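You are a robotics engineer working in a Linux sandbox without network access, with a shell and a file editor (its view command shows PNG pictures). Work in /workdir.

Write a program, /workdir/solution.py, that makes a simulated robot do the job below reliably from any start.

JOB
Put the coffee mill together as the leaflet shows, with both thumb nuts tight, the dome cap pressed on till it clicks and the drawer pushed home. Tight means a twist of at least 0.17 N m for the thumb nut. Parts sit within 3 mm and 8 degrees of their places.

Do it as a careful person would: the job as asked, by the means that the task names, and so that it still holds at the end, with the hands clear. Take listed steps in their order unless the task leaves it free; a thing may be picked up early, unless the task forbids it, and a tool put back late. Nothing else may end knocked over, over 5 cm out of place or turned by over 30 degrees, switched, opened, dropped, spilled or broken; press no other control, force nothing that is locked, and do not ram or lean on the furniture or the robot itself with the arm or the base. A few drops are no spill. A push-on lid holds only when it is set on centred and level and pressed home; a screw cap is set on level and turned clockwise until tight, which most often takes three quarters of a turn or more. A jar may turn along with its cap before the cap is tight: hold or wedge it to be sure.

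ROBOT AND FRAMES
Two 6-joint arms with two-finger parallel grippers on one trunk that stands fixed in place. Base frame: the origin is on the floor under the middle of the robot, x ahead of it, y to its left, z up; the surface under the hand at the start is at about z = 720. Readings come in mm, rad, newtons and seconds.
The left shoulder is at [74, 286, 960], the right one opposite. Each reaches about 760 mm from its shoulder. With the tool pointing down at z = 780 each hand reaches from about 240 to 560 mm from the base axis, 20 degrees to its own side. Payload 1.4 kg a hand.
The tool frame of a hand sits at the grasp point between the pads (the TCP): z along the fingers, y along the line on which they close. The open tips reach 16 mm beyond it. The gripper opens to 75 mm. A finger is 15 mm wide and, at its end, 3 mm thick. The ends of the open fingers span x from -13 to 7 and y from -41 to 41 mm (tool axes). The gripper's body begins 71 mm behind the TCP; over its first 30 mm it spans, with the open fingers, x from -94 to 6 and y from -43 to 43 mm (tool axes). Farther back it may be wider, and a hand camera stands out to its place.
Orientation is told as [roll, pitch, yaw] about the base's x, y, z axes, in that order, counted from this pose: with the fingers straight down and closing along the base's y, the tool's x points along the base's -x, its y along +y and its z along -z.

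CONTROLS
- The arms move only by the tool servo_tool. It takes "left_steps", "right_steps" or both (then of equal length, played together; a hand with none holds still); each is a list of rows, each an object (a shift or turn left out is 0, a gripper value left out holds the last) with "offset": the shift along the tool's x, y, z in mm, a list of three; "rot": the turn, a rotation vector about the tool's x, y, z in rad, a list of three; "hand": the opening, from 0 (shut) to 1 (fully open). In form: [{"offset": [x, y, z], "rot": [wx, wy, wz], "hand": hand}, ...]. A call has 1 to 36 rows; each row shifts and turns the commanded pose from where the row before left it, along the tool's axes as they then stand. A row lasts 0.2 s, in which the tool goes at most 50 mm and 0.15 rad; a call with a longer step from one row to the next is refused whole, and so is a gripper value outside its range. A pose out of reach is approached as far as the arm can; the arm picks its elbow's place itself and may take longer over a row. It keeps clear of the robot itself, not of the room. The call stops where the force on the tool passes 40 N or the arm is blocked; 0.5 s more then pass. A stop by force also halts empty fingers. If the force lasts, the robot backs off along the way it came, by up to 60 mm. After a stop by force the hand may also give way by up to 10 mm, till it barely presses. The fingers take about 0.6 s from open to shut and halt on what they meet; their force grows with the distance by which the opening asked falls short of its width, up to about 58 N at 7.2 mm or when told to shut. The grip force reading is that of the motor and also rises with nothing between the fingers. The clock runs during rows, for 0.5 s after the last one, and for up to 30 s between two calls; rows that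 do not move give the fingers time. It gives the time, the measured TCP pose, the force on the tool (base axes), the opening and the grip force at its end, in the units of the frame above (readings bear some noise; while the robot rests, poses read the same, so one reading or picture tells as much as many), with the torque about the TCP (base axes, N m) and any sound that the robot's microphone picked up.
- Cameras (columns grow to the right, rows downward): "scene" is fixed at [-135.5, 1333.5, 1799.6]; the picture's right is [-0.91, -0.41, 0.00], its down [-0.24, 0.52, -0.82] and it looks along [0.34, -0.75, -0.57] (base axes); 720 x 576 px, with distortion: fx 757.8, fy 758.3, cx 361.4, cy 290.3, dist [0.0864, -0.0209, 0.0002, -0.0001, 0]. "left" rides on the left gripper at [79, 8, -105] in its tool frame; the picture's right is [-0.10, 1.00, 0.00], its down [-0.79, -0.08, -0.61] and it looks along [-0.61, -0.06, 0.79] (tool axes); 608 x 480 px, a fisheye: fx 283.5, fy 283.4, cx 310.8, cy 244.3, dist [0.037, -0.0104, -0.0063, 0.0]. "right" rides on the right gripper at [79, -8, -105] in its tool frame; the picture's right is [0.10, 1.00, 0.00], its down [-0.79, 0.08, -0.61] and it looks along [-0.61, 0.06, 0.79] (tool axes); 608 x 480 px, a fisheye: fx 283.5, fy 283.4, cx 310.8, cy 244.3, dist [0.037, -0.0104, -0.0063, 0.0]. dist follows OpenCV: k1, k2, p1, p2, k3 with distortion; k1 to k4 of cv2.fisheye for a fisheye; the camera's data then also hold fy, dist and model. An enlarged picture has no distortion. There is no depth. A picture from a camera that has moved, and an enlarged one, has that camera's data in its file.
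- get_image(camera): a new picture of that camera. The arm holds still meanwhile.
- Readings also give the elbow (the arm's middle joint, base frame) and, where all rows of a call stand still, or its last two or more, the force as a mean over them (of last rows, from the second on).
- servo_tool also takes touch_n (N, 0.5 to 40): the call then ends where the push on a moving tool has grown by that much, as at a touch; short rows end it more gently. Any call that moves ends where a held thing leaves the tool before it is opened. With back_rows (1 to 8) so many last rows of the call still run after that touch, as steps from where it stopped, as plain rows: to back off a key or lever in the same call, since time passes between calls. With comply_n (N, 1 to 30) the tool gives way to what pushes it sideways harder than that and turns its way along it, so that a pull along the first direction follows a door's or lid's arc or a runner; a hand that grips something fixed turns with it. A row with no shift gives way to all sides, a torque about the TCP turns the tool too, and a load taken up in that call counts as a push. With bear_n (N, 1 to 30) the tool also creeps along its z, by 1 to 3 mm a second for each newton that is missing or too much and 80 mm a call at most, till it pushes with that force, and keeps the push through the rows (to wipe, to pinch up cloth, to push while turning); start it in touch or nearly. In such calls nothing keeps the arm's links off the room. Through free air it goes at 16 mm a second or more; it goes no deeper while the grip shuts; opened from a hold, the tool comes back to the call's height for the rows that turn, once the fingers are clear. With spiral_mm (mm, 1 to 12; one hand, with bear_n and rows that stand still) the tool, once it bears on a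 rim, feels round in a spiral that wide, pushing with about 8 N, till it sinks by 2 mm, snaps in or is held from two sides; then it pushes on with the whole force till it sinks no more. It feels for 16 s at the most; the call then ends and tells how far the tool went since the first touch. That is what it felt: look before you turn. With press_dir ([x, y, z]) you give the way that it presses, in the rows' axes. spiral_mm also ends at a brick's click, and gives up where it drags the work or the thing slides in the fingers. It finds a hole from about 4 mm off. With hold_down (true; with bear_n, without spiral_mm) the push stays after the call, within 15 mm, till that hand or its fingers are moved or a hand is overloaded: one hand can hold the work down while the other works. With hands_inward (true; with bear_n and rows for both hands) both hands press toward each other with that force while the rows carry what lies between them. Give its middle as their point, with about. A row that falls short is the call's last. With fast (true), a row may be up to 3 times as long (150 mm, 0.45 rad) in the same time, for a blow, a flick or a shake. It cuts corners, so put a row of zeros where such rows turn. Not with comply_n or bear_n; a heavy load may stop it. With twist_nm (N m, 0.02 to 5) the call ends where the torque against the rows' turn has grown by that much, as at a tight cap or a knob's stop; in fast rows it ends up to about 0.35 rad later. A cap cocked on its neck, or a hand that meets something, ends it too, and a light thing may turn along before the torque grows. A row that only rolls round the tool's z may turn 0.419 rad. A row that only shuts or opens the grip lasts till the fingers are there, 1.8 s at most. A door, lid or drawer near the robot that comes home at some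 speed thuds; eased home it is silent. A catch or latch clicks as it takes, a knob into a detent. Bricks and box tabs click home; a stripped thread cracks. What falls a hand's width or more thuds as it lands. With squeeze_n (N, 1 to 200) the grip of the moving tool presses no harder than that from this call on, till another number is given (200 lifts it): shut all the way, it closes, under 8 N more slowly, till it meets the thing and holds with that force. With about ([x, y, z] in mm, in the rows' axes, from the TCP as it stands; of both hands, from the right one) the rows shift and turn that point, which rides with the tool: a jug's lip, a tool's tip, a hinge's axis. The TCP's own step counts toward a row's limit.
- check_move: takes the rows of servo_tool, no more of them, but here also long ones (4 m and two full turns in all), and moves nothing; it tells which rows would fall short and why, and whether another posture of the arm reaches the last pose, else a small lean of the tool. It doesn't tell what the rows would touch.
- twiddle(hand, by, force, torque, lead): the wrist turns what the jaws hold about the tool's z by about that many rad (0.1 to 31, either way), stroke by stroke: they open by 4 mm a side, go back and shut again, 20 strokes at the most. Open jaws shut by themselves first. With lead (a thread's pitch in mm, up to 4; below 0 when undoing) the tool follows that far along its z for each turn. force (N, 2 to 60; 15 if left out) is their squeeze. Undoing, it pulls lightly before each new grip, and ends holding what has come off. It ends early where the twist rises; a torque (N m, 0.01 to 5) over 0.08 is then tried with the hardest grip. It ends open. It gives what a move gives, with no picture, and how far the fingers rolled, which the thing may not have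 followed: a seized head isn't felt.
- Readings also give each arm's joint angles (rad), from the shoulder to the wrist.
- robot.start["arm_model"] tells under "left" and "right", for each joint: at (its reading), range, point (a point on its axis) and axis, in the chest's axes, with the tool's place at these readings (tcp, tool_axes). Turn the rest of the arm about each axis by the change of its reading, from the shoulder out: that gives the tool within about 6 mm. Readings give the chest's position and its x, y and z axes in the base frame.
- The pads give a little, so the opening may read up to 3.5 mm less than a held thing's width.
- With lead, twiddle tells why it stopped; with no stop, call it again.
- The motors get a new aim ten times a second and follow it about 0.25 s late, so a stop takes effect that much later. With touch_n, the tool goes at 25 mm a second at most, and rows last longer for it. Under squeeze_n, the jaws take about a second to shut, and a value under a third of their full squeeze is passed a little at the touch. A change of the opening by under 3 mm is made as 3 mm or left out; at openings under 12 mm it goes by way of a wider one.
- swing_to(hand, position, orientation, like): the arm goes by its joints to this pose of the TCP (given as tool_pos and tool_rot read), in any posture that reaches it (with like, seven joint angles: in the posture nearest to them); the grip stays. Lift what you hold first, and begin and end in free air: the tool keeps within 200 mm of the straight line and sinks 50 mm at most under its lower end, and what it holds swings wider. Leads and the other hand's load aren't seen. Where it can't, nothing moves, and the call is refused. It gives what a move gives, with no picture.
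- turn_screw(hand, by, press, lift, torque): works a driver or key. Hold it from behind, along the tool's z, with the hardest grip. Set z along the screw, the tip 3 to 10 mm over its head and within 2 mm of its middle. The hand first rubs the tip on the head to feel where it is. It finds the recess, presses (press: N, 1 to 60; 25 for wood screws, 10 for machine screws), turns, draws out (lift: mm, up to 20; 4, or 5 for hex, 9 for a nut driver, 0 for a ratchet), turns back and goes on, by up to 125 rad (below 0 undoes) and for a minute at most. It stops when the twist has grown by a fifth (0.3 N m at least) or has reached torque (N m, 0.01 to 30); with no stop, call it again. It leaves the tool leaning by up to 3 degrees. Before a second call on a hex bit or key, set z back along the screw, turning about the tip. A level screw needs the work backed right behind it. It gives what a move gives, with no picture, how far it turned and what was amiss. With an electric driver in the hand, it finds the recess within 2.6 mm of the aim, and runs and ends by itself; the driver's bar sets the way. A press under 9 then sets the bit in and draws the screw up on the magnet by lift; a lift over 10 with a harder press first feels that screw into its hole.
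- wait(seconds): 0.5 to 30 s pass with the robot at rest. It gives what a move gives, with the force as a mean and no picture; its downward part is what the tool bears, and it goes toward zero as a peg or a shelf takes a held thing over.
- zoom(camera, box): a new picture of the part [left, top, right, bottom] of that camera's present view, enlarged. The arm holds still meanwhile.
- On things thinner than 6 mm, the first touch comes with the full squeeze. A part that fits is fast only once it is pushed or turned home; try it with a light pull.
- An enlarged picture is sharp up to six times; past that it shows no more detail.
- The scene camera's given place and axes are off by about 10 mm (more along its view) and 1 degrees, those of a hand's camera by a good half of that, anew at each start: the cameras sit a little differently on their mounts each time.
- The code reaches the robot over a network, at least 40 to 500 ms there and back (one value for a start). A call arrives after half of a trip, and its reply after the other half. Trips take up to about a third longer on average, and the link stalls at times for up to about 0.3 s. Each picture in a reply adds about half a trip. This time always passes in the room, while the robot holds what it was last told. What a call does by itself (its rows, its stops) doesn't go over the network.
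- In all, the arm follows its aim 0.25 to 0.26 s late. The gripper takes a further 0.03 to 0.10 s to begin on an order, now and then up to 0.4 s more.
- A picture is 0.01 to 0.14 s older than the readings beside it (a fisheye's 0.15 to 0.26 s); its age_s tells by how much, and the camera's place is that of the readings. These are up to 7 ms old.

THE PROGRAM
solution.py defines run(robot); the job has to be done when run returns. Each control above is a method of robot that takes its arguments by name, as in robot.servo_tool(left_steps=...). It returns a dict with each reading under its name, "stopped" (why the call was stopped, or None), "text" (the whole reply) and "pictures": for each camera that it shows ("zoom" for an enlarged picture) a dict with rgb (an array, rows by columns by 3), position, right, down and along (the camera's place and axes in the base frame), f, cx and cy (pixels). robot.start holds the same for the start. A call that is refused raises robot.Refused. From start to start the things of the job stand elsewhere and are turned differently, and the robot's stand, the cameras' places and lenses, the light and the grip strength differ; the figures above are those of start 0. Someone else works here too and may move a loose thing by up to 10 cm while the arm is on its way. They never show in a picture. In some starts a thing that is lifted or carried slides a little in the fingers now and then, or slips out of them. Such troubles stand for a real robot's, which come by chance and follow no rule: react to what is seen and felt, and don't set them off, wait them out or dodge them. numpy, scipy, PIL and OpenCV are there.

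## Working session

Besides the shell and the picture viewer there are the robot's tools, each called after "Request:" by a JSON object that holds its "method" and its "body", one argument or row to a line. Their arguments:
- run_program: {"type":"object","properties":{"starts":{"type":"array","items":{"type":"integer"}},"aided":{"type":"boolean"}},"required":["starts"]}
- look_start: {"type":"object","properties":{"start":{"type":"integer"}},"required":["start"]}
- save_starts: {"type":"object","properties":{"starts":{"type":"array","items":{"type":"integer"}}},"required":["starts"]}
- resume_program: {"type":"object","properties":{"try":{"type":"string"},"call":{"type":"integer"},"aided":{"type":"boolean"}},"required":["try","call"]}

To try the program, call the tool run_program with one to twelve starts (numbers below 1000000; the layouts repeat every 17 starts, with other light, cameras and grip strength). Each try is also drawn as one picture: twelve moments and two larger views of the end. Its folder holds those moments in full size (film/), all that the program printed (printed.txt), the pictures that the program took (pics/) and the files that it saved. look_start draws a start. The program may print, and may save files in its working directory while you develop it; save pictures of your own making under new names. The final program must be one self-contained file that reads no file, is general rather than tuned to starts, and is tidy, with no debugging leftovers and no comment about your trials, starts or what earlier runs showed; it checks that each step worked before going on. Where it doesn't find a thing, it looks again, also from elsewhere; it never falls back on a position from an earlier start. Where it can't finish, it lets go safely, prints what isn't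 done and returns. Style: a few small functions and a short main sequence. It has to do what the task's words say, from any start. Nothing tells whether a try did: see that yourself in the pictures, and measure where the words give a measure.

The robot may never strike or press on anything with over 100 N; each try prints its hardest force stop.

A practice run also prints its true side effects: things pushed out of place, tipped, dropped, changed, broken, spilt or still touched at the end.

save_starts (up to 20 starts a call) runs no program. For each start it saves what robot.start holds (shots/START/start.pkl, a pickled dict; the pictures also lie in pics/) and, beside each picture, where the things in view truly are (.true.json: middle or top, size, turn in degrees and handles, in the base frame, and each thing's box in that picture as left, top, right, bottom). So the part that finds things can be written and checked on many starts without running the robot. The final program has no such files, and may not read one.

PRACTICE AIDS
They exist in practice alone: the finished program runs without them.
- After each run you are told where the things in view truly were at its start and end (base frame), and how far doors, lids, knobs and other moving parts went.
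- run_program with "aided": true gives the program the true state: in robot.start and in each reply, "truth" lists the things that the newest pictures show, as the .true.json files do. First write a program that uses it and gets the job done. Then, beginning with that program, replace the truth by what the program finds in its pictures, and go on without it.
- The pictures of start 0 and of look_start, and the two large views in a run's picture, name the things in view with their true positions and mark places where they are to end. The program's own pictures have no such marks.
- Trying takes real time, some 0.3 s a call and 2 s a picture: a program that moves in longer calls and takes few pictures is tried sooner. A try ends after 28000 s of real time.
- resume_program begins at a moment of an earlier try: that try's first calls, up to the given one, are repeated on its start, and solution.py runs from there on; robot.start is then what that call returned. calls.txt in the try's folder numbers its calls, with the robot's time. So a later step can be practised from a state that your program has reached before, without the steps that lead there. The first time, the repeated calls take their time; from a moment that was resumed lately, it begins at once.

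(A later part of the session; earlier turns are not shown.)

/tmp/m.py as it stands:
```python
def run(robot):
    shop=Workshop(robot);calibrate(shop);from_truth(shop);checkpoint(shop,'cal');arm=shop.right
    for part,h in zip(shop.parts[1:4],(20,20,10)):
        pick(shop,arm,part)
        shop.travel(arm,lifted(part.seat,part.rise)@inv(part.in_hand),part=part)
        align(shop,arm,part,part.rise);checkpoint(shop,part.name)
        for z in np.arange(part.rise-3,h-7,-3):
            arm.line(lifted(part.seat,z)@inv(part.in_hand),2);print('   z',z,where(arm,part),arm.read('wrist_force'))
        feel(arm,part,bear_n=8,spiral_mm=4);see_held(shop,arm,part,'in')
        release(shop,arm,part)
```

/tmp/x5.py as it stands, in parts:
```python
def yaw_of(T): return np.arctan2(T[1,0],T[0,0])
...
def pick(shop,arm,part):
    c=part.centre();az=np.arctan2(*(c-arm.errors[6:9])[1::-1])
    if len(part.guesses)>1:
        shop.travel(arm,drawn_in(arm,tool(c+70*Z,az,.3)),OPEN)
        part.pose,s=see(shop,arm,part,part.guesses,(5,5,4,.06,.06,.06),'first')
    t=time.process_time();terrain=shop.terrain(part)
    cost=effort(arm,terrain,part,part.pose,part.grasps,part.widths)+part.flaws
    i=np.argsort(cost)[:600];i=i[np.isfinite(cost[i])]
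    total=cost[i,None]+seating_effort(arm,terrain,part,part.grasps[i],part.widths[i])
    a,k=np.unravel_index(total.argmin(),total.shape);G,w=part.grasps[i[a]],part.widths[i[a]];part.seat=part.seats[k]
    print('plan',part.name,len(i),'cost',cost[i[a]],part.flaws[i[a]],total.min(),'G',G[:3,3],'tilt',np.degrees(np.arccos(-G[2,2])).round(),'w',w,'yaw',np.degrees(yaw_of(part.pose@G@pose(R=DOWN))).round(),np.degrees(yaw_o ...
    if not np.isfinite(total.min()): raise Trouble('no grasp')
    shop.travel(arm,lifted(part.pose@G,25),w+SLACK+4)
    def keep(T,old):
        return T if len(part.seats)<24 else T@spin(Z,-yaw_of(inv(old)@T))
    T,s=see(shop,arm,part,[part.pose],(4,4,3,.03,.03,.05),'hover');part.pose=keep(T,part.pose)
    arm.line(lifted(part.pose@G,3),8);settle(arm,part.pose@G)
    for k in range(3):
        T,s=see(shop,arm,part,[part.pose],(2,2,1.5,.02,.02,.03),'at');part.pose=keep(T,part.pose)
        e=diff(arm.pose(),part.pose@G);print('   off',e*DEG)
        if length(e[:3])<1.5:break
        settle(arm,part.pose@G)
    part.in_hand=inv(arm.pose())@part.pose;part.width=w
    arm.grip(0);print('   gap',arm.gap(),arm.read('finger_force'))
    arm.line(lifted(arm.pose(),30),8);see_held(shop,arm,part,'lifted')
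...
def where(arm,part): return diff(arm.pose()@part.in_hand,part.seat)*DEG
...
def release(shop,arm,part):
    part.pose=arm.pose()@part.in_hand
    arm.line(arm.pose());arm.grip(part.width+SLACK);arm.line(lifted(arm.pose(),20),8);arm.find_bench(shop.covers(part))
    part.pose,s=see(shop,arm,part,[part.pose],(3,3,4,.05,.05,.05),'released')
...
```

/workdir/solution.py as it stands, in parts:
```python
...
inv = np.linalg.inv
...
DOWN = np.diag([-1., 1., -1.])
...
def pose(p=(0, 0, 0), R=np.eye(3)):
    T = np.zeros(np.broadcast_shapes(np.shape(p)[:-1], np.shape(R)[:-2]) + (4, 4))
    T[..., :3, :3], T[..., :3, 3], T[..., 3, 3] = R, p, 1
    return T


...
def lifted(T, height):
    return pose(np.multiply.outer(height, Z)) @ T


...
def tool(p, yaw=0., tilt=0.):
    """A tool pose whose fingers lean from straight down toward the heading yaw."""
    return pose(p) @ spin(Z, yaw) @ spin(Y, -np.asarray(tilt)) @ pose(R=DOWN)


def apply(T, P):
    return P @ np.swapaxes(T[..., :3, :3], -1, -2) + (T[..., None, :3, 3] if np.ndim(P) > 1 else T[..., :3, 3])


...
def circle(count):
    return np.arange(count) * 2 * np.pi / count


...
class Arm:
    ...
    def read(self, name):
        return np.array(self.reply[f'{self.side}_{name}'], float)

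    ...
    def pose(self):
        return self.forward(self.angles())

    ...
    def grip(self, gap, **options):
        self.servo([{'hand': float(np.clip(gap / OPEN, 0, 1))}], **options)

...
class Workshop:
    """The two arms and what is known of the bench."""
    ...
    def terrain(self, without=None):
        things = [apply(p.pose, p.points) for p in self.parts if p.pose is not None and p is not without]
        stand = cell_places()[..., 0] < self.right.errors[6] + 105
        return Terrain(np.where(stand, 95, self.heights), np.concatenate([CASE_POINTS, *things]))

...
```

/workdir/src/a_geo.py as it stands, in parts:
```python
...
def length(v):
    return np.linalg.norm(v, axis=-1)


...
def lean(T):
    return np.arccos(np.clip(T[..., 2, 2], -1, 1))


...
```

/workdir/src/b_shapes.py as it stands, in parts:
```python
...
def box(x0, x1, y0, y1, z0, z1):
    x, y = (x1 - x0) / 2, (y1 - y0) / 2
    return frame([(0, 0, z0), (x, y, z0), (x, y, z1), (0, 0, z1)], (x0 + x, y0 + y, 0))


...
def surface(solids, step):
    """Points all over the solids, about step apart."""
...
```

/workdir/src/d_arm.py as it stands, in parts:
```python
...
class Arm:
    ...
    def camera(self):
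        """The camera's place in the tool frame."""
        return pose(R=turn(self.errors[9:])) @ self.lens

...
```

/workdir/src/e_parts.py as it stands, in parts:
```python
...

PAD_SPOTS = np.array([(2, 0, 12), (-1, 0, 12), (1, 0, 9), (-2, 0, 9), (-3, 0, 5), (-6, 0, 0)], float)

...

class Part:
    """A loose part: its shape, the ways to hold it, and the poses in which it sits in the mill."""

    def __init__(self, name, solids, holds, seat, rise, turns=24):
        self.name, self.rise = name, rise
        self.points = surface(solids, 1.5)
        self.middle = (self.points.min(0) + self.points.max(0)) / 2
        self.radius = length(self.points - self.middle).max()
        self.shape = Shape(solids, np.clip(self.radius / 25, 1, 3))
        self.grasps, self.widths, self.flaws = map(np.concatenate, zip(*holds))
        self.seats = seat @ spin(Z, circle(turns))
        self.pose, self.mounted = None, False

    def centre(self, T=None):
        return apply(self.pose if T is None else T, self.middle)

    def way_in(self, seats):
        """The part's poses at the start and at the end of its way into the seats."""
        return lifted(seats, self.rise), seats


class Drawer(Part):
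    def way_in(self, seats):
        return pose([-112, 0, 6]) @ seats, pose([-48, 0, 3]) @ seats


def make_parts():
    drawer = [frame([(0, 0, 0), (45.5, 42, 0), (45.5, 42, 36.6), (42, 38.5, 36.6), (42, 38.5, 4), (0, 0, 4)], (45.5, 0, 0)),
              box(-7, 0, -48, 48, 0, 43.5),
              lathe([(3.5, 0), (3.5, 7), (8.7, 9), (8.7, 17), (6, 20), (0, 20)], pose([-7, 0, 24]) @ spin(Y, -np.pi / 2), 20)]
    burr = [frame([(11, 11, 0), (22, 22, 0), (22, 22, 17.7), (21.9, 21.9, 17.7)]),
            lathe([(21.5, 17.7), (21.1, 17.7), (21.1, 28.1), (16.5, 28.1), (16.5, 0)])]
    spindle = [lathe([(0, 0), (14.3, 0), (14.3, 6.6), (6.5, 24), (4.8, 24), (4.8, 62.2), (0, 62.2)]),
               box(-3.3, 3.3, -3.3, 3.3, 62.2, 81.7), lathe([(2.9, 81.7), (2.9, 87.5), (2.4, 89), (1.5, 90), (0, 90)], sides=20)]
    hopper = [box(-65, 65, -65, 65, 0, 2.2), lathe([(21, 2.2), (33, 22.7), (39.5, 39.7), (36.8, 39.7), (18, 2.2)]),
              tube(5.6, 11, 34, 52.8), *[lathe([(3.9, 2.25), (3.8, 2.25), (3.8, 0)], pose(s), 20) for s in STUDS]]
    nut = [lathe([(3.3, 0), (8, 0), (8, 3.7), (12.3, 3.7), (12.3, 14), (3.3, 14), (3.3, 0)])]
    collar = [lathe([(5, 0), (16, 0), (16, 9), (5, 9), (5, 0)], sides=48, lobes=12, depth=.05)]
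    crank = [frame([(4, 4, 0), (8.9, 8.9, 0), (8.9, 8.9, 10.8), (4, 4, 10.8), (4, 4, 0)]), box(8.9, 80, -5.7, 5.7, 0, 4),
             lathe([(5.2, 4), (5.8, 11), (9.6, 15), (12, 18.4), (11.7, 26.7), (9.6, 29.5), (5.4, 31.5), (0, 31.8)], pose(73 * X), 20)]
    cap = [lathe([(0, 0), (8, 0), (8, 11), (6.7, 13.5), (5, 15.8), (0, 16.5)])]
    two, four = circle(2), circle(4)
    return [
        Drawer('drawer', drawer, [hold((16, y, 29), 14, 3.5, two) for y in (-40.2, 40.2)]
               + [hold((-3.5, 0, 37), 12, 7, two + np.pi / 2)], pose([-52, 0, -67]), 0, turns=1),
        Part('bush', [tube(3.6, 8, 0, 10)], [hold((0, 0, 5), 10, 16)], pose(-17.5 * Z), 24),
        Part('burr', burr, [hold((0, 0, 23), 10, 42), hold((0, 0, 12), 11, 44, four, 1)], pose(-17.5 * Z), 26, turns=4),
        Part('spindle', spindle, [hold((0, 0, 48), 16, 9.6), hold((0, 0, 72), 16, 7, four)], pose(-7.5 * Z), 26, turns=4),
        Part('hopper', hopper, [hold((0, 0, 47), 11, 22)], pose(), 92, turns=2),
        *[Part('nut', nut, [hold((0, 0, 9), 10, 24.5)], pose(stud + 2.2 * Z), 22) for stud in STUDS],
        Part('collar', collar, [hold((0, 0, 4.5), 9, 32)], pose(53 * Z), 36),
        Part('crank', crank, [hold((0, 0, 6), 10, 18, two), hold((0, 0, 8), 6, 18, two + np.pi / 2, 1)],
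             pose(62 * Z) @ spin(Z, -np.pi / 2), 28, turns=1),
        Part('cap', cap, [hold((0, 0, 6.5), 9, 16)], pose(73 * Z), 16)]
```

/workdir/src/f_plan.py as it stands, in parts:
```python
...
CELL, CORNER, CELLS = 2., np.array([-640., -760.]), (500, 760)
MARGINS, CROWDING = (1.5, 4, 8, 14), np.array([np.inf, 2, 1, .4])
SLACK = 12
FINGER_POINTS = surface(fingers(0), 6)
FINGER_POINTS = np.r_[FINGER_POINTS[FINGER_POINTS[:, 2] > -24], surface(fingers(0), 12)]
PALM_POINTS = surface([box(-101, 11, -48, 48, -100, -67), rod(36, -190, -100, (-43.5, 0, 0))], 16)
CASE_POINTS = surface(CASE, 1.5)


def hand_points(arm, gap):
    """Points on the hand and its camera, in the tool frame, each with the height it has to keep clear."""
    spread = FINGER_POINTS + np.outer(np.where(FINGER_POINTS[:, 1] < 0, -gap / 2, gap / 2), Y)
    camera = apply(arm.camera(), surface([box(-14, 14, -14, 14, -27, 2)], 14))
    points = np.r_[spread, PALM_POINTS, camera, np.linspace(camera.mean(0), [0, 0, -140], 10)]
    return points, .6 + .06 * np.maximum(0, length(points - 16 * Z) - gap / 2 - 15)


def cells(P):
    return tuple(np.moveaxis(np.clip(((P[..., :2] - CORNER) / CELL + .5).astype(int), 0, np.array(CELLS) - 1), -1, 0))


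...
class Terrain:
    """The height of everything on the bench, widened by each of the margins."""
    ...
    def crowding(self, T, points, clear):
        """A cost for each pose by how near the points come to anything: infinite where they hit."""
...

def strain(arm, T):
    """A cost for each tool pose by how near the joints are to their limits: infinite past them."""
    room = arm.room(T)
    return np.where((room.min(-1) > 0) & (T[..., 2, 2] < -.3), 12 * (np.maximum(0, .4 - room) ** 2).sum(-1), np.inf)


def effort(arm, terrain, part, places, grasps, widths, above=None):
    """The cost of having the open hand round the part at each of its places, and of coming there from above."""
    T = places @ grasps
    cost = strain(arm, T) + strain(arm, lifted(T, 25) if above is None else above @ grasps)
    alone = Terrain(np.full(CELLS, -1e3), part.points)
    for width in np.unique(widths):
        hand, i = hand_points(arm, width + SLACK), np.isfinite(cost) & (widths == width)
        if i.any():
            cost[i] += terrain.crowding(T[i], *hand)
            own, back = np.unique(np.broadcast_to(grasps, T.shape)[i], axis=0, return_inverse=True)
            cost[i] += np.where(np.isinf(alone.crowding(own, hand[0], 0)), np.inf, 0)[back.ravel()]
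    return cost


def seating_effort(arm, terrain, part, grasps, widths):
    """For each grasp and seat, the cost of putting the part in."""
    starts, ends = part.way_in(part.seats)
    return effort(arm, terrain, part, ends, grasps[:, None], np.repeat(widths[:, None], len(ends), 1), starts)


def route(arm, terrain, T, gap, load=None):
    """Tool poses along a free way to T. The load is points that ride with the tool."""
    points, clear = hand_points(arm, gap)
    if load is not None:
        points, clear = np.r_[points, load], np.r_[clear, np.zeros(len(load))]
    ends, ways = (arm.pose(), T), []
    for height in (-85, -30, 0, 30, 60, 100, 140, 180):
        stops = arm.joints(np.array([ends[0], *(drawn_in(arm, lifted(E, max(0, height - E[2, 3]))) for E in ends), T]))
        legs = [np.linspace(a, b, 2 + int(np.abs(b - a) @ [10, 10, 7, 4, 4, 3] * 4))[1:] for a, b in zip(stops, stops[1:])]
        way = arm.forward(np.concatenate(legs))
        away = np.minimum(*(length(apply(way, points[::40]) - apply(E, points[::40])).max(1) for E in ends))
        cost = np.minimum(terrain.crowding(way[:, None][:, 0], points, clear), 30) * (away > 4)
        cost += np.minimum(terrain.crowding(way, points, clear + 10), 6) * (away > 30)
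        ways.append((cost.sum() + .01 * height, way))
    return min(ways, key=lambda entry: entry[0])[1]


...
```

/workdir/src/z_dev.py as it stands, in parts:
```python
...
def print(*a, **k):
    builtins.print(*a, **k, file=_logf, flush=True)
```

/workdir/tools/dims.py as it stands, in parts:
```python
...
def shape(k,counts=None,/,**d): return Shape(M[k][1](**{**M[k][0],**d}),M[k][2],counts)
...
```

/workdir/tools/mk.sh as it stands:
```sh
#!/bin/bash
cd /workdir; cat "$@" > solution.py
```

```bash
cd /workdir && python3 - <<'E'
import re
s=open('src/f_plan.py').read()
s=s.replace("SLACK = 12","SLACK, LOOSE = 12, 6")
s=s.replace("def effort(arm, terrain, part, places, grasps, widths, above=None):","def effort(arm, terrain, part, places, grasps, gaps, above=None):")
s=s.replace("for width in np.unique(widths):\n        hand, i = hand_points(arm, width + SLACK), np.isfinite(cost) & (widths == width)","for gap in np.unique(gaps):\n        hand, i = hand_points(arm, gap), np.isfinite(cost) & (gaps == gap)")
s=s.replace("np.repeat(widths[:, None], len(ends), 1)","np.repeat(widths[:, None] + LOOSE, len(ends), 1)")
s=s.replace("terrain.crowding(way[:, None][:, 0], points","terrain.crowding(way, points")
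open('src/f_plan.py','w').write(s)
s=open('old/x5.py').read()
s=s.replace("part.pose,part.grasps,part.widths)","part.pose,part.grasps,part.widths+SLACK)").replace("arm.grip(part.width+SLACK)","arm.grip(part.width+LOOSE)")
open('old/x5.py','w').write(s)
E
tools/mk.sh src/[a-g]_*.py src/z_dev.py old/x5.py /tmp/m.py; cd /tmp && OMP_NUM_THREADS=1 python3 - <<'E'
import time;t=time.time()
exec(open('/workdir/solution.py').read())
class Fake: start=pickle.load(open('/workdir/shots/5/start.pkl','rb'))
shop=Workshop(Fake)
for case in([535,-65],[585,35]):
  for a in(shop.left,shop.right):a.errors[6:9]=a.foot-[*case,805]
  for part in shop.parts:
    arm=shop.left if part.name in('drawer','hopper') else shop.right
    part.pose=pose([-100,200*arm.sign,-73]);terrain=shop.terrain(part);t=time.time()
    cost=effort(arm,terrain,part,part.pose,part.grasps,part.widths+SLACK)+part.flaws
    i=np.argsort(cost)[:600];i=i[np.isfinite(cost[i])]
    total=cost[i,None]+seating_effort(arm,terrain,part,part.grasps[i],part.widths[i]);a,k=np.unravel_index(total.argmin(),total.shape);G=part.grasps[i[a]]
    builtins.print(case,part.name,len(i),round(cost[i[a]],2),round(part.flaws[i[a]],2),round(total.min(),2),'tilt',np.degrees(np.arccos(-G[2,2])).round(),'yaw',np.degrees(yaw_of(part.seats[k]@G@pose(R=DOWN))).round(),'w',part.widths[i[a]],G[:3,3],round(time.time()-t,1))
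    part.pose=part.seats[0]
  for part in shop.parts: part.pose=None
E
```

```text
[535, -65] drawer 53 0.31 0.0 inf tilt 12.0 yaw 0.0 w 3.5 [14.11 40.2  34.51] 0.1
[535, -65] bush 131 1.14 1.14 8.73 tilt 0.0 yaw -90.0 w 16 [ 0.  1. 17.] 0.3
[535, -65] burr 600 1.05 1.05 1.05 tilt 24.0 yaw 45.0 w 42 [-2.16  2.16 34.78] 0.4
[535, -65] spindle 600 0.0 0.0 0.0 tilt 30.0 yaw 15.0 w 9.6 [-4.92 -1.32 50.83] 0.3
[535, -65] hopper 600 0.0 0.0 0.53 tilt 48.0 yaw 0.0 w 22 [-8.03  0.   51.54] 0.2
[535, -65] nut 600 0.0 0.0 0.4 tilt 36.0 yaw 45.0 w 24.5 [-4.33  1.16 16.87] 0.4
[535, -65] nut 600 0.0 0.0 0.4 tilt 36.0 yaw -15.0 w 24.5 [-4.33  1.16 16.87] 0.6
[535, -65] collar 65 1.01 1.01 inf tilt 6.0 yaw -15.0 w 32 [ 0.71 -0.19 16.64] 0.2
[535, -65] crank 39 1.22 1.2 2.62 tilt 36.0 yaw 0.0 w 18 [-0.   -5.44 18.88] 0.1
[535, -65] cap 327 0.43 0.43 0.83 tilt 48.0 yaw -0.0 w 16 [-5.36  5.36 16.02] 0.3
[585, 35] drawer 46 0.43 0.43 inf tilt 24.0 yaw 0.0 w 3.5 [13.25 40.2  37.63] 0.1
[585, 35] bush 128 1.12 1.12 inf tilt 12.0 yaw -75.0 w 16 [-0.14  0.52 17.15] 0.2
[585, 35] burr 600 0.0 0.0 inf tilt 36.0 yaw 15.0 w 42 [-6.67 -1.79 29.11] 0.3
[585, 35] spindle 600 0.0 0.0 0.0 tilt 48.0 yaw 60.0 w 9.6 [-3.48  2.01 43.54] 0.3
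[585, 35] hopper 600 0.0 0.0 0.4 tilt 48.0 yaw 0.0 w 22 [-8.03  0.   51.54] 0.2
[585, 35] nut 600 0.15 0.15 0.55 tilt 48.0 yaw 45.0 w 24.5 [-3.01 -5.21 15.77] 0.3
[585, 35] nut 600 0.06 0.06 0.46 tilt 42.0 yaw 15.0 w 24.5 [-5.28  0.   16.36] 0.3
[585, 35] collar 66 1.01 1.01 inf tilt 6.0 yaw -15.0 w 32 [ 0.71 -0.19 16.64] 0.2
[585, 35] crank 34 1.1 1.1 2.68 tilt 48.0 yaw 0.0 w 18 [-0.   -7.58 17.52] 0.1
[585, 35] cap 298 0.43 0.43 0.83 tilt 48.0 yaw 15.0 w 16 [-5.36  5.36 16.02] 0.3
```

```bash
cd /workdir && python3 - <<'E'
s=open('src/e_parts.py').read()
a=s.index("PAD_SPOTS =");b=s.index("class Part")
s=s[:a]+'''def pad_spots(tilt, height):
    """Places on the pads for the middle of a band of that height: by how low the fingertips come, or fixed."""
    tip = np.interp(tilt, [-.5, 0, .5, .85], [-5, .5, 3.5, 6.5])
    drop = max((6.5 - tip) * np.sin(tilt), (-5.4 - tip) * np.sin(tilt))
    up = np.array([-np.sin(tilt), 0, -np.cos(tilt)])
    return [[tip, 0, 16] + (height / 2 - drop - level) * up for level in (-6, -2, 1.5, 3.5)] + [(-1, 0, 12), (-3, 0, 8)]


def hold(centre, height, width, headings=circle(24), flaw=0.):
    """Grasps (tool poses in the part's frame) on an upright band of a part, with their widths and flaws."""
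    tilts = np.radians(np.arange(-132, 133, 6))
    spots = np.array([pad_spots(tilt, height) for tilt in tilts])
    G = (tool(centre, np.reshape(headings, (-1, 1, 1)), tilts[:, None]) @ pose(-spots)).reshape(-1, 4, 4)
    x, _, z = np.moveaxis(apply(inv(G), centre + np.outer(np.linspace(-.5, .5, 7) * height, Z)), -1, 0)
    inside = np.minimum.reduce([6.5 - x, 16 - z, .76 * (x + 5.4) + .65 * (15.2 - z)])
    cover = np.clip(inside / 3 + .2, 0, 1).mean(1)
    good = cover > .3
    return G[good], np.full(good.sum(), width), flaw + 5 * (1 - cover[good])


'''+s[b:]
s=s.replace("def __init__(self, name, solids, holds, seat, rise, turns=24):\n        self.name, self.rise = name, rise","def __init__(self, name, solids, holds, seat, rise, turns=24, fall=0):\n        self.name, self.rise, self.fall = name, rise, fall")
s=s.replace("return lifted(seats, self.rise), seats","return lifted(seats, self.rise), lifted(seats, self.fall)")
s=s.replace("pose(-17.5 * Z), 24),","pose(-17.5 * Z), 24, fall=7),").replace("pose(-17.5 * Z), 26, turns=4)","pose(-17.5 * Z), 26, turns=4, fall=2)")
s=s.replace("pose([-48, 0, 3])","pose([-62, 0, 3])").replace("hold((16, y, 29)","hold((24, y, 29)")
open('src/e_parts.py','w').write(s)
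E
cat > tools/plan_test.py <<'E'
import time;t=time.time()
exec(open('/workdir/solution.py').read())
class Fake: start=pickle.load(open('/workdir/shots/5/start.pkl','rb'))
shop=Workshop(Fake)
for case in([535,-65],[585,35]):
  for a in(shop.left,shop.right):a.errors[6:9]=a.foot-[*case,805]
  for part in shop.parts:
    arm=shop.left if part.name in('drawer','hopper') else shop.right
    part.pose=pose([-100,200*arm.sign,-73]);terrain=shop.terrain(part);t=time.time()
    cost=effort(arm,terrain,part,part.pose,part.grasps,part.widths+SLACK)+part.flaws
    i=np.argsort(cost)[:600];i=i[np.isfinite(cost[i])]
    total=cost[i,None]+seating_effort(arm,terrain,part,part.grasps[i],part.widths[i]);a,k=np.unravel_index(total.argmin(),total.shape);G=part.grasps[i[a]]
    builtins.print(case,part.name,len(i),round(cost[i[a]],2),round(part.flaws[i[a]],2),round(total.min(),2),'tilt',np.degrees(np.arccos(-G[2,2])).round(),'yaw',np.degrees(yaw_of(part.seats[k]@G@pose(R=DOWN))).round(),'w',part.widths[i[a]],G[:3,3],round(time.time()-t,1))
    part.pose=part.seats[0]
  for part in shop.parts: part.pose=None
E
tools/mk.sh src/[a-g]_*.py src/z_dev.py old/x5.py /tmp/m.py; cd /tmp && OMP_NUM_THREADS=1 python3 /workdir/tools/plan_test.py
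```

```text
[535, -65] drawer 142 0.0 0.0 inf tilt 0.0 yaw 0.0 w 3.5 [ 24.5 -40.2  32. ] 0.1
[535, -65] bush 511 1.59 1.59 2.99 tilt 48.0 yaw 90.0 w 16 [-5.38 -5.38 17.04] 0.4
[535, -65] burr 600 0.96 0.96 0.96 tilt 30.0 yaw 60.0 w 42 [-3.43 -5.95 32.89] 0.3
[535, -65] spindle 600 0.0 0.0 0.0 tilt 36.0 yaw 75.0 w 9.6 [-1.47 -5.49 50.76] 0.3
[535, -65] hopper 600 0.0 0.0 0.4 tilt 54.0 yaw -75.0 w 22 [-2.13  7.95 49.28] 0.2
[535, -65] nut 600 0.27 0.27 0.67 tilt 48.0 yaw 75.0 w 24.5 [-1.97 -7.35 17.54] 0.4
[535, -65] nut 600 0.27 0.27 0.67 tilt 48.0 yaw -30.0 w 24.5 [-1.97 -7.35 17.54] 0.5
[535, -65] collar 478 1.75 1.75 1.75 tilt 48.0 yaw 0.0 w 32 [-3.81  6.59 17.04] 0.4
[535, -65] crank 77 1.65 1.63 3.05 tilt 36.0 yaw 0.0 w 18 [-0.   -5.68 19.76] 0.1
[535, -65] cap 600 0.51 0.51 0.91 tilt 36.0 yaw 0.0 w 16 [-5.68  0.   16.76] 0.4
[585, 35] drawer 138 0.0 0.0 inf tilt 30.0 yaw 0.0 w 3.5 [19.21 40.2  33.11] 0.1
[585, 35] bush 472 1.59 1.59 2.99 tilt 48.0 yaw -0.0 w 16 [-6.59  3.81 17.04] 0.3
[585, 35] burr 600 1.59 1.59 1.59 tilt 48.0 yaw 45.0 w 42 [-5.38 -5.38 35.04] 0.3
[585, 35] spindle 600 0.0 0.0 0.0 tilt 54.0 yaw 60.0 w 9.6 [-7.13  4.12 50.28] 0.3
[585, 35] hopper 600 0.0 0.0 0.4 tilt 54.0 yaw 15.0 w 22 [-7.95 -2.13 49.28] 0.2
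[585, 35] nut 600 0.27 0.27 0.67 tilt 48.0 yaw 45.0 w 24.5 [-7.35  1.97 17.54] 0.2
[585, 35] nut 600 0.27 0.27 0.67 tilt 48.0 yaw -0.0 w 24.5 [-7.35  1.97 17.54] 0.3
[585, 35] collar 443 1.8 1.8 1.8 tilt 54.0 yaw -0.0 w 32 [-7.9  -4.56 16.16] 0.2
[585, 35] crank 66 1.37 1.37 2.96 tilt 48.0 yaw 0.0 w 18 [-0.   -7.61 18.54] 0.0
[585, 35] cap 600 1.75 1.75 2.15 tilt 48.0 yaw 45.0 w 16 [-5.38 -5.38 19.04] 0.2
```

```bash
cd /workdir && python3 - <<'E'
s=open('src/f_plan.py').read()
a=s.index("def hand_points");b=s.index("def cells")
s=s[:a]+'''def hand_points(gap, camera=None):
    """Points on the hand and its camera, in the tool frame, each with the height it has to keep clear."""
    points = np.r_[FINGER_POINTS + np.outer(np.where(FINGER_POINTS[:, 1] < 0, -gap / 2, gap / 2), Y), PALM_POINTS]
    if camera is not None:
        housing = apply(camera, CAMERA_POINTS)
        points = np.r_[points, housing, np.linspace(housing.mean(0), [0, 0, -140], 10)]
    return points, .6 + .06 * np.maximum(0, length(points - 16 * Z) - gap / 2 - 15)


'''+s[b:]
s=s.replace("CASE_POINTS =","CAMERA_POINTS = surface([box(-14, 14, -14, 14, -27, 2)], 14)\nCASE_POINTS =")
a=s.index("def strain");b=s.index("def route")
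s=s[:a]+'''def strain(arm, T):
    """A cost for each tool pose by how far it leans and how near the joints are to their limits."""
    room, tilt = arm.room(T), np.pi - lean(T)
    cost = 12 * (np.maximum(0, .4 - room) ** 2).sum(-1) + 3 * np.maximum(0, tilt - .35) ** 2
    return np.where((room.min(-1) > 0) & (tilt < 1.25), cost, np.inf)


def effort(arm, terrain, T, gaps, start):
    """The cost of having the hand at each of the poses T, opened by gaps, when it comes from start."""
    cost, gaps = strain(arm, T) + strain(arm, start), np.broadcast_to(gaps, T.shape[:-2])
    for gap in np.unique(gaps):
        i = np.isfinite(cost) & (gaps == gap)
        cost[i] += terrain.crowding(T[i], *hand_points(gap, arm.camera()))
    return cost


def picking_effort(arm, terrain, part, place):
    """For each grasp, the cost of picking the part up from the place."""
    T = place @ part.grasps
    return part.flaws + effort(arm, terrain, T, part.widths + SLACK, lifted(T, 25))


def seating_effort(arm, terrain, part, grasps, widths):
    """For each of the grasps and each seat, the cost of putting the part in."""
    starts, ends = (places @ grasps[:, None] for places in part.way_in(part.seats))
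    return effort(arm, terrain, ends, widths[:, None] + LOOSE, starts)


'''+s[b:]
s=s.replace("hand_points(arm, gap)","hand_points(gap, arm.camera())")
a=s.index("def route")
open('src/e_plan.py','w').write(s)
s=open('src/e_parts.py').read()
s=s.replace("""        self.grasps, self.widths, self.flaws = map(np.concatenate, zip(*holds))
""","""        alone = Terrain(np.full(CELLS, -1e3), self.points)
        free = np.concatenate([np.isfinite(alone.crowding(G, hand_points(w[0] + SLACK)[0], 0)) for G, w, _ in holds])
        self.grasps, self.widths, self.flaws = (np.concatenate(column)[free] for column in zip(*holds))
""")
open('src/f_parts.py','w').write(s)
for f in('old/x5.py','tools/plan_test.py'):
    s=open(f).read().replace("effort(arm,terrain,part,part.pose,part.grasps,part.widths+SLACK)+part.flaws","picking_effort(arm,terrain,part,part.pose)");open(f,'w').write(s)
E
rm src/f_plan.py src/e_parts.py; tools/mk.sh src/[a-g]_*.py src/z_dev.py old/x5.py /tmp/m.py; cd /tmp && OMP_NUM_THREADS=1 python3 /workdir/tools/plan_test.py
```

```text
[535, -65] drawer 142 0.87 0.4 1.73 tilt 36.0 yaw 0.0 w 3.5 [18.32 40.2  36.76] 0.0
[535, -65] bush 511 1.94 1.94 3.35 tilt 18.0 yaw 30.0 w 16 [-2.32 -1.34 18.73] 0.2
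[535, -65] burr 600 0.44 0.44 0.53 tilt 18.0 yaw 15.0 w 42 [-2.58 -0.69 33.23] 0.1
[535, -65] spindle 600 0.03 0.0 0.06 tilt 24.0 yaw 15.0 w 9.6 [-0.97  3.63 51.26] 0.1
[535, -65] hopper 600 0.88 0.0 2.34 tilt 42.0 yaw -15.0 w 22 [-7.32  1.96 50.94] 0.1
[535, -65] nut 600 0.73 0.55 1.31 tilt 30.0 yaw 45.0 w 24.5 [-1.24  4.63 19.11] 0.2
[535, -65] nut 600 0.04 0.04 0.75 tilt 18.0 yaw 135.0 w 24.5 [-0.19  0.33 17.54] 0.3
[535, -65] collar 478 2.24 2.21 2.39 tilt 24.0 yaw -0.0 w 32 [-2.66  2.66 18.76] 0.2
[535, -65] crank 77 1.71 1.68 3.29 tilt 24.0 yaw 0.0 w 18 [-0.   -3.76 20.26] 0.0
[535, -65] cap 600 0.59 0.56 1.13 tilt 24.0 yaw -0.0 w 16 [-0.97  3.63 17.26] 0.2
[585, 35] drawer 138 0.87 0.4 1.73 tilt 36.0 yaw 0.0 w 3.5 [ 18.32 -40.2   36.76] 0.0
[585, 35] bush 472 2.44 1.97 4.95 tilt 36.0 yaw 30.0 w 16 [-4.02  4.02 18.26] 0.1
[585, 35] burr 600 1.26 0.38 2.14 tilt 42.0 yaw 30.0 w 42 [-5.73 -3.31 32.24] 0.1
[585, 35] spindle 600 0.88 0.0 1.76 tilt 42.0 yaw 30.0 w 9.6 [-3.31  5.73 50.24] 0.1
[585, 35] hopper 600 0.88 0.0 2.16 tilt 42.0 yaw -15.0 w 22 [-7.32  1.96 50.94] 0.1
[585, 35] nut 600 1.69 0.27 3.52 tilt 48.0 yaw 45.0 w 24.5 [-7.35  1.97 17.54] 0.1
[585, 35] nut 600 0.95 0.48 1.89 tilt 36.0 yaw 45.0 w 24.5 [-5.49 -1.47 18.76] 0.1
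[585, 35] collar 443 2.87 1.99 4.3 tilt 42.0 yaw 30.0 w 32 [-4.68  4.68 17.74] 0.1
[585, 35] crank 66 2.8 1.37 5.82 tilt 48.0 yaw 0.0 w 18 [-0.   -7.61 18.54] 0.0
[585, 35] cap 600 2.87 1.99 4.94 tilt 42.0 yaw 15.0 w 16 [-0.   -6.62 19.74] 0.1
```

Request:
{"method": "run_program", "body": {
  "starts": [7,5],
  "aided": true
}}

```text
start 7: the program ran to its end; ended at 311 s after 172 calls; force stops 0; side effects: none; picture: runs/009_start7/film.png
truly, at the start (base frame, mm): brass bush middle [320.0, 27.0, 725.0], turned 24.0 degrees; ring burr middle [563.0, -377.0, 744.0], turned -57.0 degrees; burr spindle middle [484.0, -203.0, 777.0], turned 127.0 degrees; bean hopper middle [465.0, 148.0, 758.0], turned -90.0 degrees; notched collar middle [427.0, -428.0, 724.0], turned 172.0 degrees; mill crank middle [402.0, -218.0, 747.0], turned -141.0 degrees; grounds drawer middle [483.0, 325.0, 754.0], turned -54.0 degrees; thumb nut middle [483.0, -131.0, 739.0], turned -105.0 degrees; thumb nut middle [550.0, -186.0, 739.0], turned 99.0 degrees; dome cap middle [567.0, -265.0, 740.0], turned -122.0 degrees; coffee mill case middle [535.0, -15.0, 777.0], turned -90.0 degrees; mill board middle [500.0, -15.0, 726.0], turned -90.0 degrees
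truly, at the end (base frame, mm): ring burr middle [478.0, -449.0, 734.0], turned -94.0 degrees; burr spindle middle [468.0, -247.0, 777.0], turned 65.0 degrees; bean hopper middle [465.0, 148.0, 758.0], turned -90.0 degrees; notched collar middle [427.0, -428.0, 724.0], turned 172.0 degrees; mill crank middle [402.0, -218.0, 747.0], turned -141.0 degrees; grounds drawer middle [483.0, 326.0, 754.0], turned -54.0 degrees; thumb nut middle [497.0, -232.0, 739.0], turned 143.0 degrees; thumb nut middle [500.0, -403.0, 727.0], turned -114.0 degrees; dome cap middle [540.0, -387.0, 728.0], turned -68.0 degrees; mill board middle [500.0, -15.0, 726.0], turned -90.0 degrees; coffee mill leaflet middle [736.0, 248.0, 853.0], turned -90.0 degrees; coffee mill case middle [578.0, -398.0, 778.0], turned -179.0 degrees

start 5: the program ran to its end; ended at 274 s after 176 calls; force stops 0; side effects: cm ring is still touched; picture: runs/009_start5/film.png
truly, at the start (base frame, mm): brass bush middle [389.0, -94.0, 725.0], turned -6.0 degrees; ring burr middle [646.0, -291.0, 746.0], turned -40.0 degrees; burr spindle middle [575.0, -205.0, 777.0], turned -174.0 degrees; bean hopper middle [515.0, 98.0, 758.0], turned -90.0 degrees; notched collar middle [484.0, -349.0, 736.0], turned -157.0 degrees; mill crank middle [468.0, -266.0, 747.0], turned -90.0 degrees; grounds drawer middle [513.0, 284.0, 754.0], turned -42.0 degrees; thumb nut middle [514.0, -168.0, 739.0], turned -40.0 degrees; thumb nut middle [405.0, -257.0, 727.0], turned -135.0 degrees; dome cap middle [404.0, -325.0, 728.0], turned -156.0 degrees; coffee mill case middle [585.0, -65.0, 777.0], turned -90.0 degrees; mill board middle [550.0, -65.0, 726.0], turned -90.0 degrees
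truly, at the end (base frame, mm): brass bush middle [583.0, -66.0, 793.0], turned -1.0 degrees; ring burr middle [587.0, -63.0, 820.0], turned 15.0 degrees; burr spindle middle [592.0, -265.0, 741.0], turned -164.0 degrees; bean hopper middle [515.0, 98.0, 758.0], turned -90.0 degrees; notched collar middle [484.0, -349.0, 736.0], turned -157.0 degrees; mill crank middle [468.0, -266.0, 747.0], turned -90.0 degrees; grounds drawer middle [514.0, 284.0, 754.0], turned -42.0 degrees; thumb nut middle [513.0, -168.0, 739.0], turned -47.0 degrees; thumb nut middle [405.0, -257.0, 727.0], turned -135.0 degrees; dome cap middle [404.0, -325.0, 728.0], turned -156.0 degrees; coffee mill case middle [583.0, -67.0, 777.0], turned -91.0 degrees; mill board middle [550.0, -65.0, 726.0], turned -90.0 degrees; coffee mill leaflet middle [815.0, 146.0, 853.0], turned -80.0 degrees
```

```bash
cd /workdir && cut -c1-330 runs/009_start7/log.txt | head -70
```

```text
cam True [  80.19   -8.28 -105.93]
True [0.   0.   0.03] True [ 0.56 -0.8  -0.31] True [ 0.68 -0.48 -1.24] True [-1.32  0.34  0.41] True [-0.41 -0.29 -1.04] [-0.37  0.16  0.77  0.85  0.07  3.06] [-468.59 -282.99  158.69] [-0.03 -0.48 -0.32]
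cam True [  79.79    8.33 -106.62]
True [ 0.    0.   -0.02] True [ 0.47  0.63 -0.3 ] True [-0.59  0.29 -0.54] True [-0.72  0.31  0.16] True [-0.15  0.64 -1.47] [ 0.36  0.47  0.04 -0.61 -0.24 -0.39] [-479.34  315.57  158.69] [-0.19 -0.44 -0.15]
CHECKPOINT cal 32
plan bush 433 cost 2.056775405507193 2.028309488734613 3.485241322279773 G [-3.63 -0.97 18.76] tilt 24.0 w 16 yaw 129.0 15.0 t 0.2
 d1 bush hover score 0.96 [-218.67   43.25  -83.52] lean 1.2 moved [-3.67  1.25  1.48  0.94  0.74  0.64]
 d2 bush at score 0.96 [-217.61   41.99  -83.28] lean 1.0 moved [ 1.06 -1.26  0.24 -0.14 -0.06 -0.51]
   off [-1.48  0.65 -0.61  0.12  0.19  0.15]
 d3 bush at score 0.95 [-217.01   41.22  -83.14] lean 1.1 moved [ 0.6  -0.77  0.14  0.06 -0.02 -0.65]
   off [-1.18  0.85 -0.16  0.11  0.14  0.1 ]
   gap 14.3 51.1
 d4 held bush lifted score 0.98 moved [-0.52  0.44 -0.27  0.07 -0.13 -0.09] world [-218.16   38.96  -58.27] 1.2
 d5 held bush above score 0.98 moved [ 0.03 -0.04 -0.   -0.06 -0.12 -0.08] world [0.6  2.21 6.45] 0.4
   align [ 0.6   2.21 -0.05  0.33 -0.19 -0.07] fix [ 0.06  1.28 -0.86]
   align [-0.85 -1.09 -0.31 -0.08  0.1   0.  ] fix [ 0.02  0.79 -1.  ]
   align [ 1.69  0.4   2.66  0.13 -0.25  0.03] fix [ 0.44 -0.09 -1.  ]
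CHECKPOINT bush 60
   z 21 [ 0.09 -1.58 18.51  0.03  0.02  0.06] [1.8 0.9 0.6]
   z 18 [-0.31 -0.98 18.31  0.03  0.02  0.17] [-0.6  0.2 -0.3]
   z 15 [-0.74  0.68 17.2   0.05  0.14 -0.15] [ 1.3 -0.3 -1.4]
   #64 servo_tool {'press_dir': [0.4, -0.0, 0.91], 'bear_n': 8, 'spiral_mm': 4} F[ 0.1  0.  10.4] M[-0.13  0.2   0.02] gap 14.3 :: right joints allow a turn about the tool's z of: [1.745, -2.443] | the right tool went since the first touch: [-0.1, 0.2, 0.1]
   at [ 1.04 -0.21 -1.95  0.58 -1.51 -0.32]
 d6 held bush in score 0.93 moved [-0.3   0.01  0.18 -0.12 -1.16 -0.04] world [  1.37  -0.11 -19.48] 2.8
 d7 bush released score 0.87 [ -0.48   0.59 -16.7 ] lean 0.7 moved [-1.85  0.7   2.78 -0.69  1.97 -0.17]
 d8 burr first score 0.09 [  34.78 -361.04  -73.42] lean 20.5 moved [  6.78  -4.31   0.61 -12.87 -18.6   -1.57]
plan burr 600 cost 0.5674563540260644 0.527234452413774 0.6443371601697544 G [ 1.88  3.25 33.26] tilt 24.0 w 42 yaw -92.0 60.0 t 0.1
 d9 burr hover score 0.17 [  24.02 -360.74  -78.15] lean 22.1 moved [-10.75   0.3   -4.73   1.62  -1.05   0.32]
   #75 servo_tool {} F[-0.1  0.1  0.2] M[-0.05 -0.01 -0.07] gap 57.7 :: right joints allow a turn about the tool's z of: [0.524, -3.491] | stops so far: 1 | stopped in row 11 (right hand): the arm was blocked (hand on something outside); the commanded pose is now the measured one
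   #77 servo_tool {} F[0.9 0.4 0.9] M[-0.15  0.11 -0.13] gap 57.7 :: right joints allow a turn about the tool's z of: [0.524, -3.491] | stops so far: 2 | stopped in row 14 (right hand): the arm was blocked (hand on something outside); the commanded pose is now the measured one
   #79 servo_tool {} F[1.6 0.5 0.4] M[-0.13  0.17 -0.13] gap 57.4 :: right joints allow a turn about the tool's z of: [0.524, -3.491] | stops so far: 3 | stopped in row 14 (right hand): the arm was blocked (hand on something outside); the commanded pose is now the measured one
 d10 burr at score 0.18 [  25.25 -362.19  -77.62] lean 21.3 moved [ 1.23 -1.45  0.53  0.76  1.45  0.7 ]
   off [ 43.96 -32.42  58.21  -6.81 -13.31  -3.94]
   #82 servo_tool {} F[ 0.6 -0.1  0.9] M[-0.06  0.18 -0.1 ] gap 57.7 :: right joints allow a turn about the tool's z of: [0.698, -3.491] | stops so far: 4 | stopped in row 14 (right hand): the arm was blocked (hand on something outside); the commanded pose is now the measured one
   #84 servo_tool {} F[ 0.7 -0.5  1.3] M[-0.05  0.19 -0.13] gap 57.4 :: right joints allow a turn about the tool's z of: [0.698, -3.491] | stops so far: 5 | stopped in row 13 (right hand): the arm was blocked (hand on something outside); the commanded pose is now the measured one
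   #86 servo_tool {} F[0.4 0.1 1. ] M[-0.04  0.17 -0.13] gap 57.4 :: right joints allow a turn about the tool's z of: [0.524, -3.491] | stops so far: 6 | stopped in row 14 (right hand): the arm was blocked (hand on something outside); the commanded pose is now the measured one
 d11 burr at score 0.18 [  26.77 -364.62  -76.99] lean 21.3 moved [ 1.52 -2.43  0.63  0.92  0.69  0.91]
   off [ 44.93 -30.25  60.41  -7.8  -13.54  -4.19]
   #89 servo_tool {} F[1.3 1.7 1.6] M[-0.05  0.29 -0.19] gap 57.4 :: right joints allow a turn about the tool's z of: [0.698, -3.491] | stops so far: 7 | stopped in row 13 (right hand): the arm was blocked (hand on something outside); the commanded pose is now the measured one
   #92 servo_tool {} F[-2.8  1.6  3. ] M[-0.07 -0.06 -0.07] gap 57.7 :: right joints allow a turn about the tool's z of: [0.698, -3.491] | stops so far: 8 | stopped in row 12 (right hand): the arm was blocked (hand on something outside); the commanded pose is now the measured one
 d12 burr at score 0.17 [  25.79 -362.86  -77.04] lean 20.4 moved [-0.98  1.76 -0.05  0.16  1.2  -0.82]
   off [ 45.31 -31.33  60.09  -6.97 -14.63  -2.  ]
   #95 servo_tool {} F[1.4 0.6 2.7] M[-0.05  0.21 -0.12] gap 57.4 :: right joints allow a turn about the tool's z of: [0.524, -3.491] | stops so far: 9 | stopped in row 13 (right hand): the arm was blocked (hand on something outside); the commanded pose is now the measured one
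   #97 servo_tool {} F[ 2.2 -1.   0.8] M[-0.05  0.22 -0.08] gap 57.4 :: right joints allow a turn about the tool's z of: [0.524, -3.491] | stops so far: 10 | stopped in row 13 (right hand): the arm was blocked (hand on something outside); the commanded pose is now the measured one
   gap 0.0 38.4
 d13 held burr lifted score 0.10 moved [-2.88  0.29  0.43  0.4  -0.16 -1.16] world [  -3.16 -364.83  -77.96] 16.3
 d14 held burr above score 0.08 moved [ 0.1  -0.24  1.16  0.66  1.45  0.2 ] world [-0.77  0.49  7.14] 1.9
   align [-0.77  0.49 -1.36 -1.84  0.36 -0.17] fix [-0.58  0.39  0.38]
CHECKPOINT burr 109
   z 23 [-3.23 -0.76 15.96 -0.69  0.98 -0.23] [ 0.3  1.7 -0.4]
   z 20 [ 0.6  -0.13 21.01  0.43 -0.01  0.15] [-8.4 -3.4 -2.3]
   z 17 [-0.53  0.46 16.21 -0.02 -0.11  0.01] [-5.9 -3.9 -1.6]
   z 14 [ 2.31 -1.79 16.71  0.03 -0.33 -0.2 ] [-8.4 -4.2 -1.1]
   #114 servo_tool {'press_dir': [0.52, -0.21, 0.83], 'bear_n': 8, 'spiral_mm': 4} F[ 0.4 -0.1  1.1] M[-0.03  0.06  0.03] gap 0.0 :: right joints allow a turn about the tool's z of: [2.443, -1.745] | stops so far: 10
   at [  3.53   1.68 -56.96   0.32  -0.8    0.02]
 d15 held burr in score 0.00 moved [0. 0. 0. 0. 0. 0.] world [  3.53   1.68 -74.46] 0.9
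 d16 burr released score 0.00 [  3.53   1.68 -74.46] lean 0.9 moved [0. 0. 0. 0. 0. 0.]
plan spindle 600 cost 0.028465916772580098 0.0 0.10303565003236925 G [ 1.88 -3.25 51.26] tilt 24.0 w 9.6 yaw -23.0 30.0 t 0.2
 d17 spindle hover score 0.17 [ -52.99 -191.49  -73.97] lean 2.9 moved [-1.99 -3.49 -0.97  2.66 -1.14  0.69]
 d18 spindle at score 0.19 [ -50.58 -185.67  -75.38] lean 2.6 moved [ 2.41  5.82 -1.41 -0.37 -0.02 -0.03]
   off [-1.84 -5.95  1.34  0.48 -0.03  0.17]
 d19 spindle at score 0.27 [ -50.64 -191.49  -75.87] lean 4.1 moved [-0.06 -5.82 -0.5   1.5  -0.32 -0.03]
   off [-0.17  8.63 -0.59 -1.56  0.34 -0.01]
 d20 spindle at score 0.20 [ -48.23 -185.44  -77.22] lean 4.5 moved [ 2.41  6.04 -1.35  0.52  0.28 -0.04]
   off [-2.62 -6.09  0.57 -0.53 -0.12  0.13]
   gap 0.0 40.0
 d21 held spindle lifted score 0.18 moved [-2.01  0.19 -2.2   0.88  1.69 -0.39] world [ -52.58 -186.27  -51.22] 4.2
 d22 held spindle above score 0.34 moved [-5.05  1.42 -3.44 -0.87  3.77 -0.11] world [ 1.94  3.49 24.22] 3.9
   align [ 1.94  3.49  5.72 -1.01  3.81  0.64] fix [-0.58  0.39  0.38]
   align [ 0.97  1.46  3.43 -0.16 -0.32  0.21] fix [-0.58  0.39  0.38]
```

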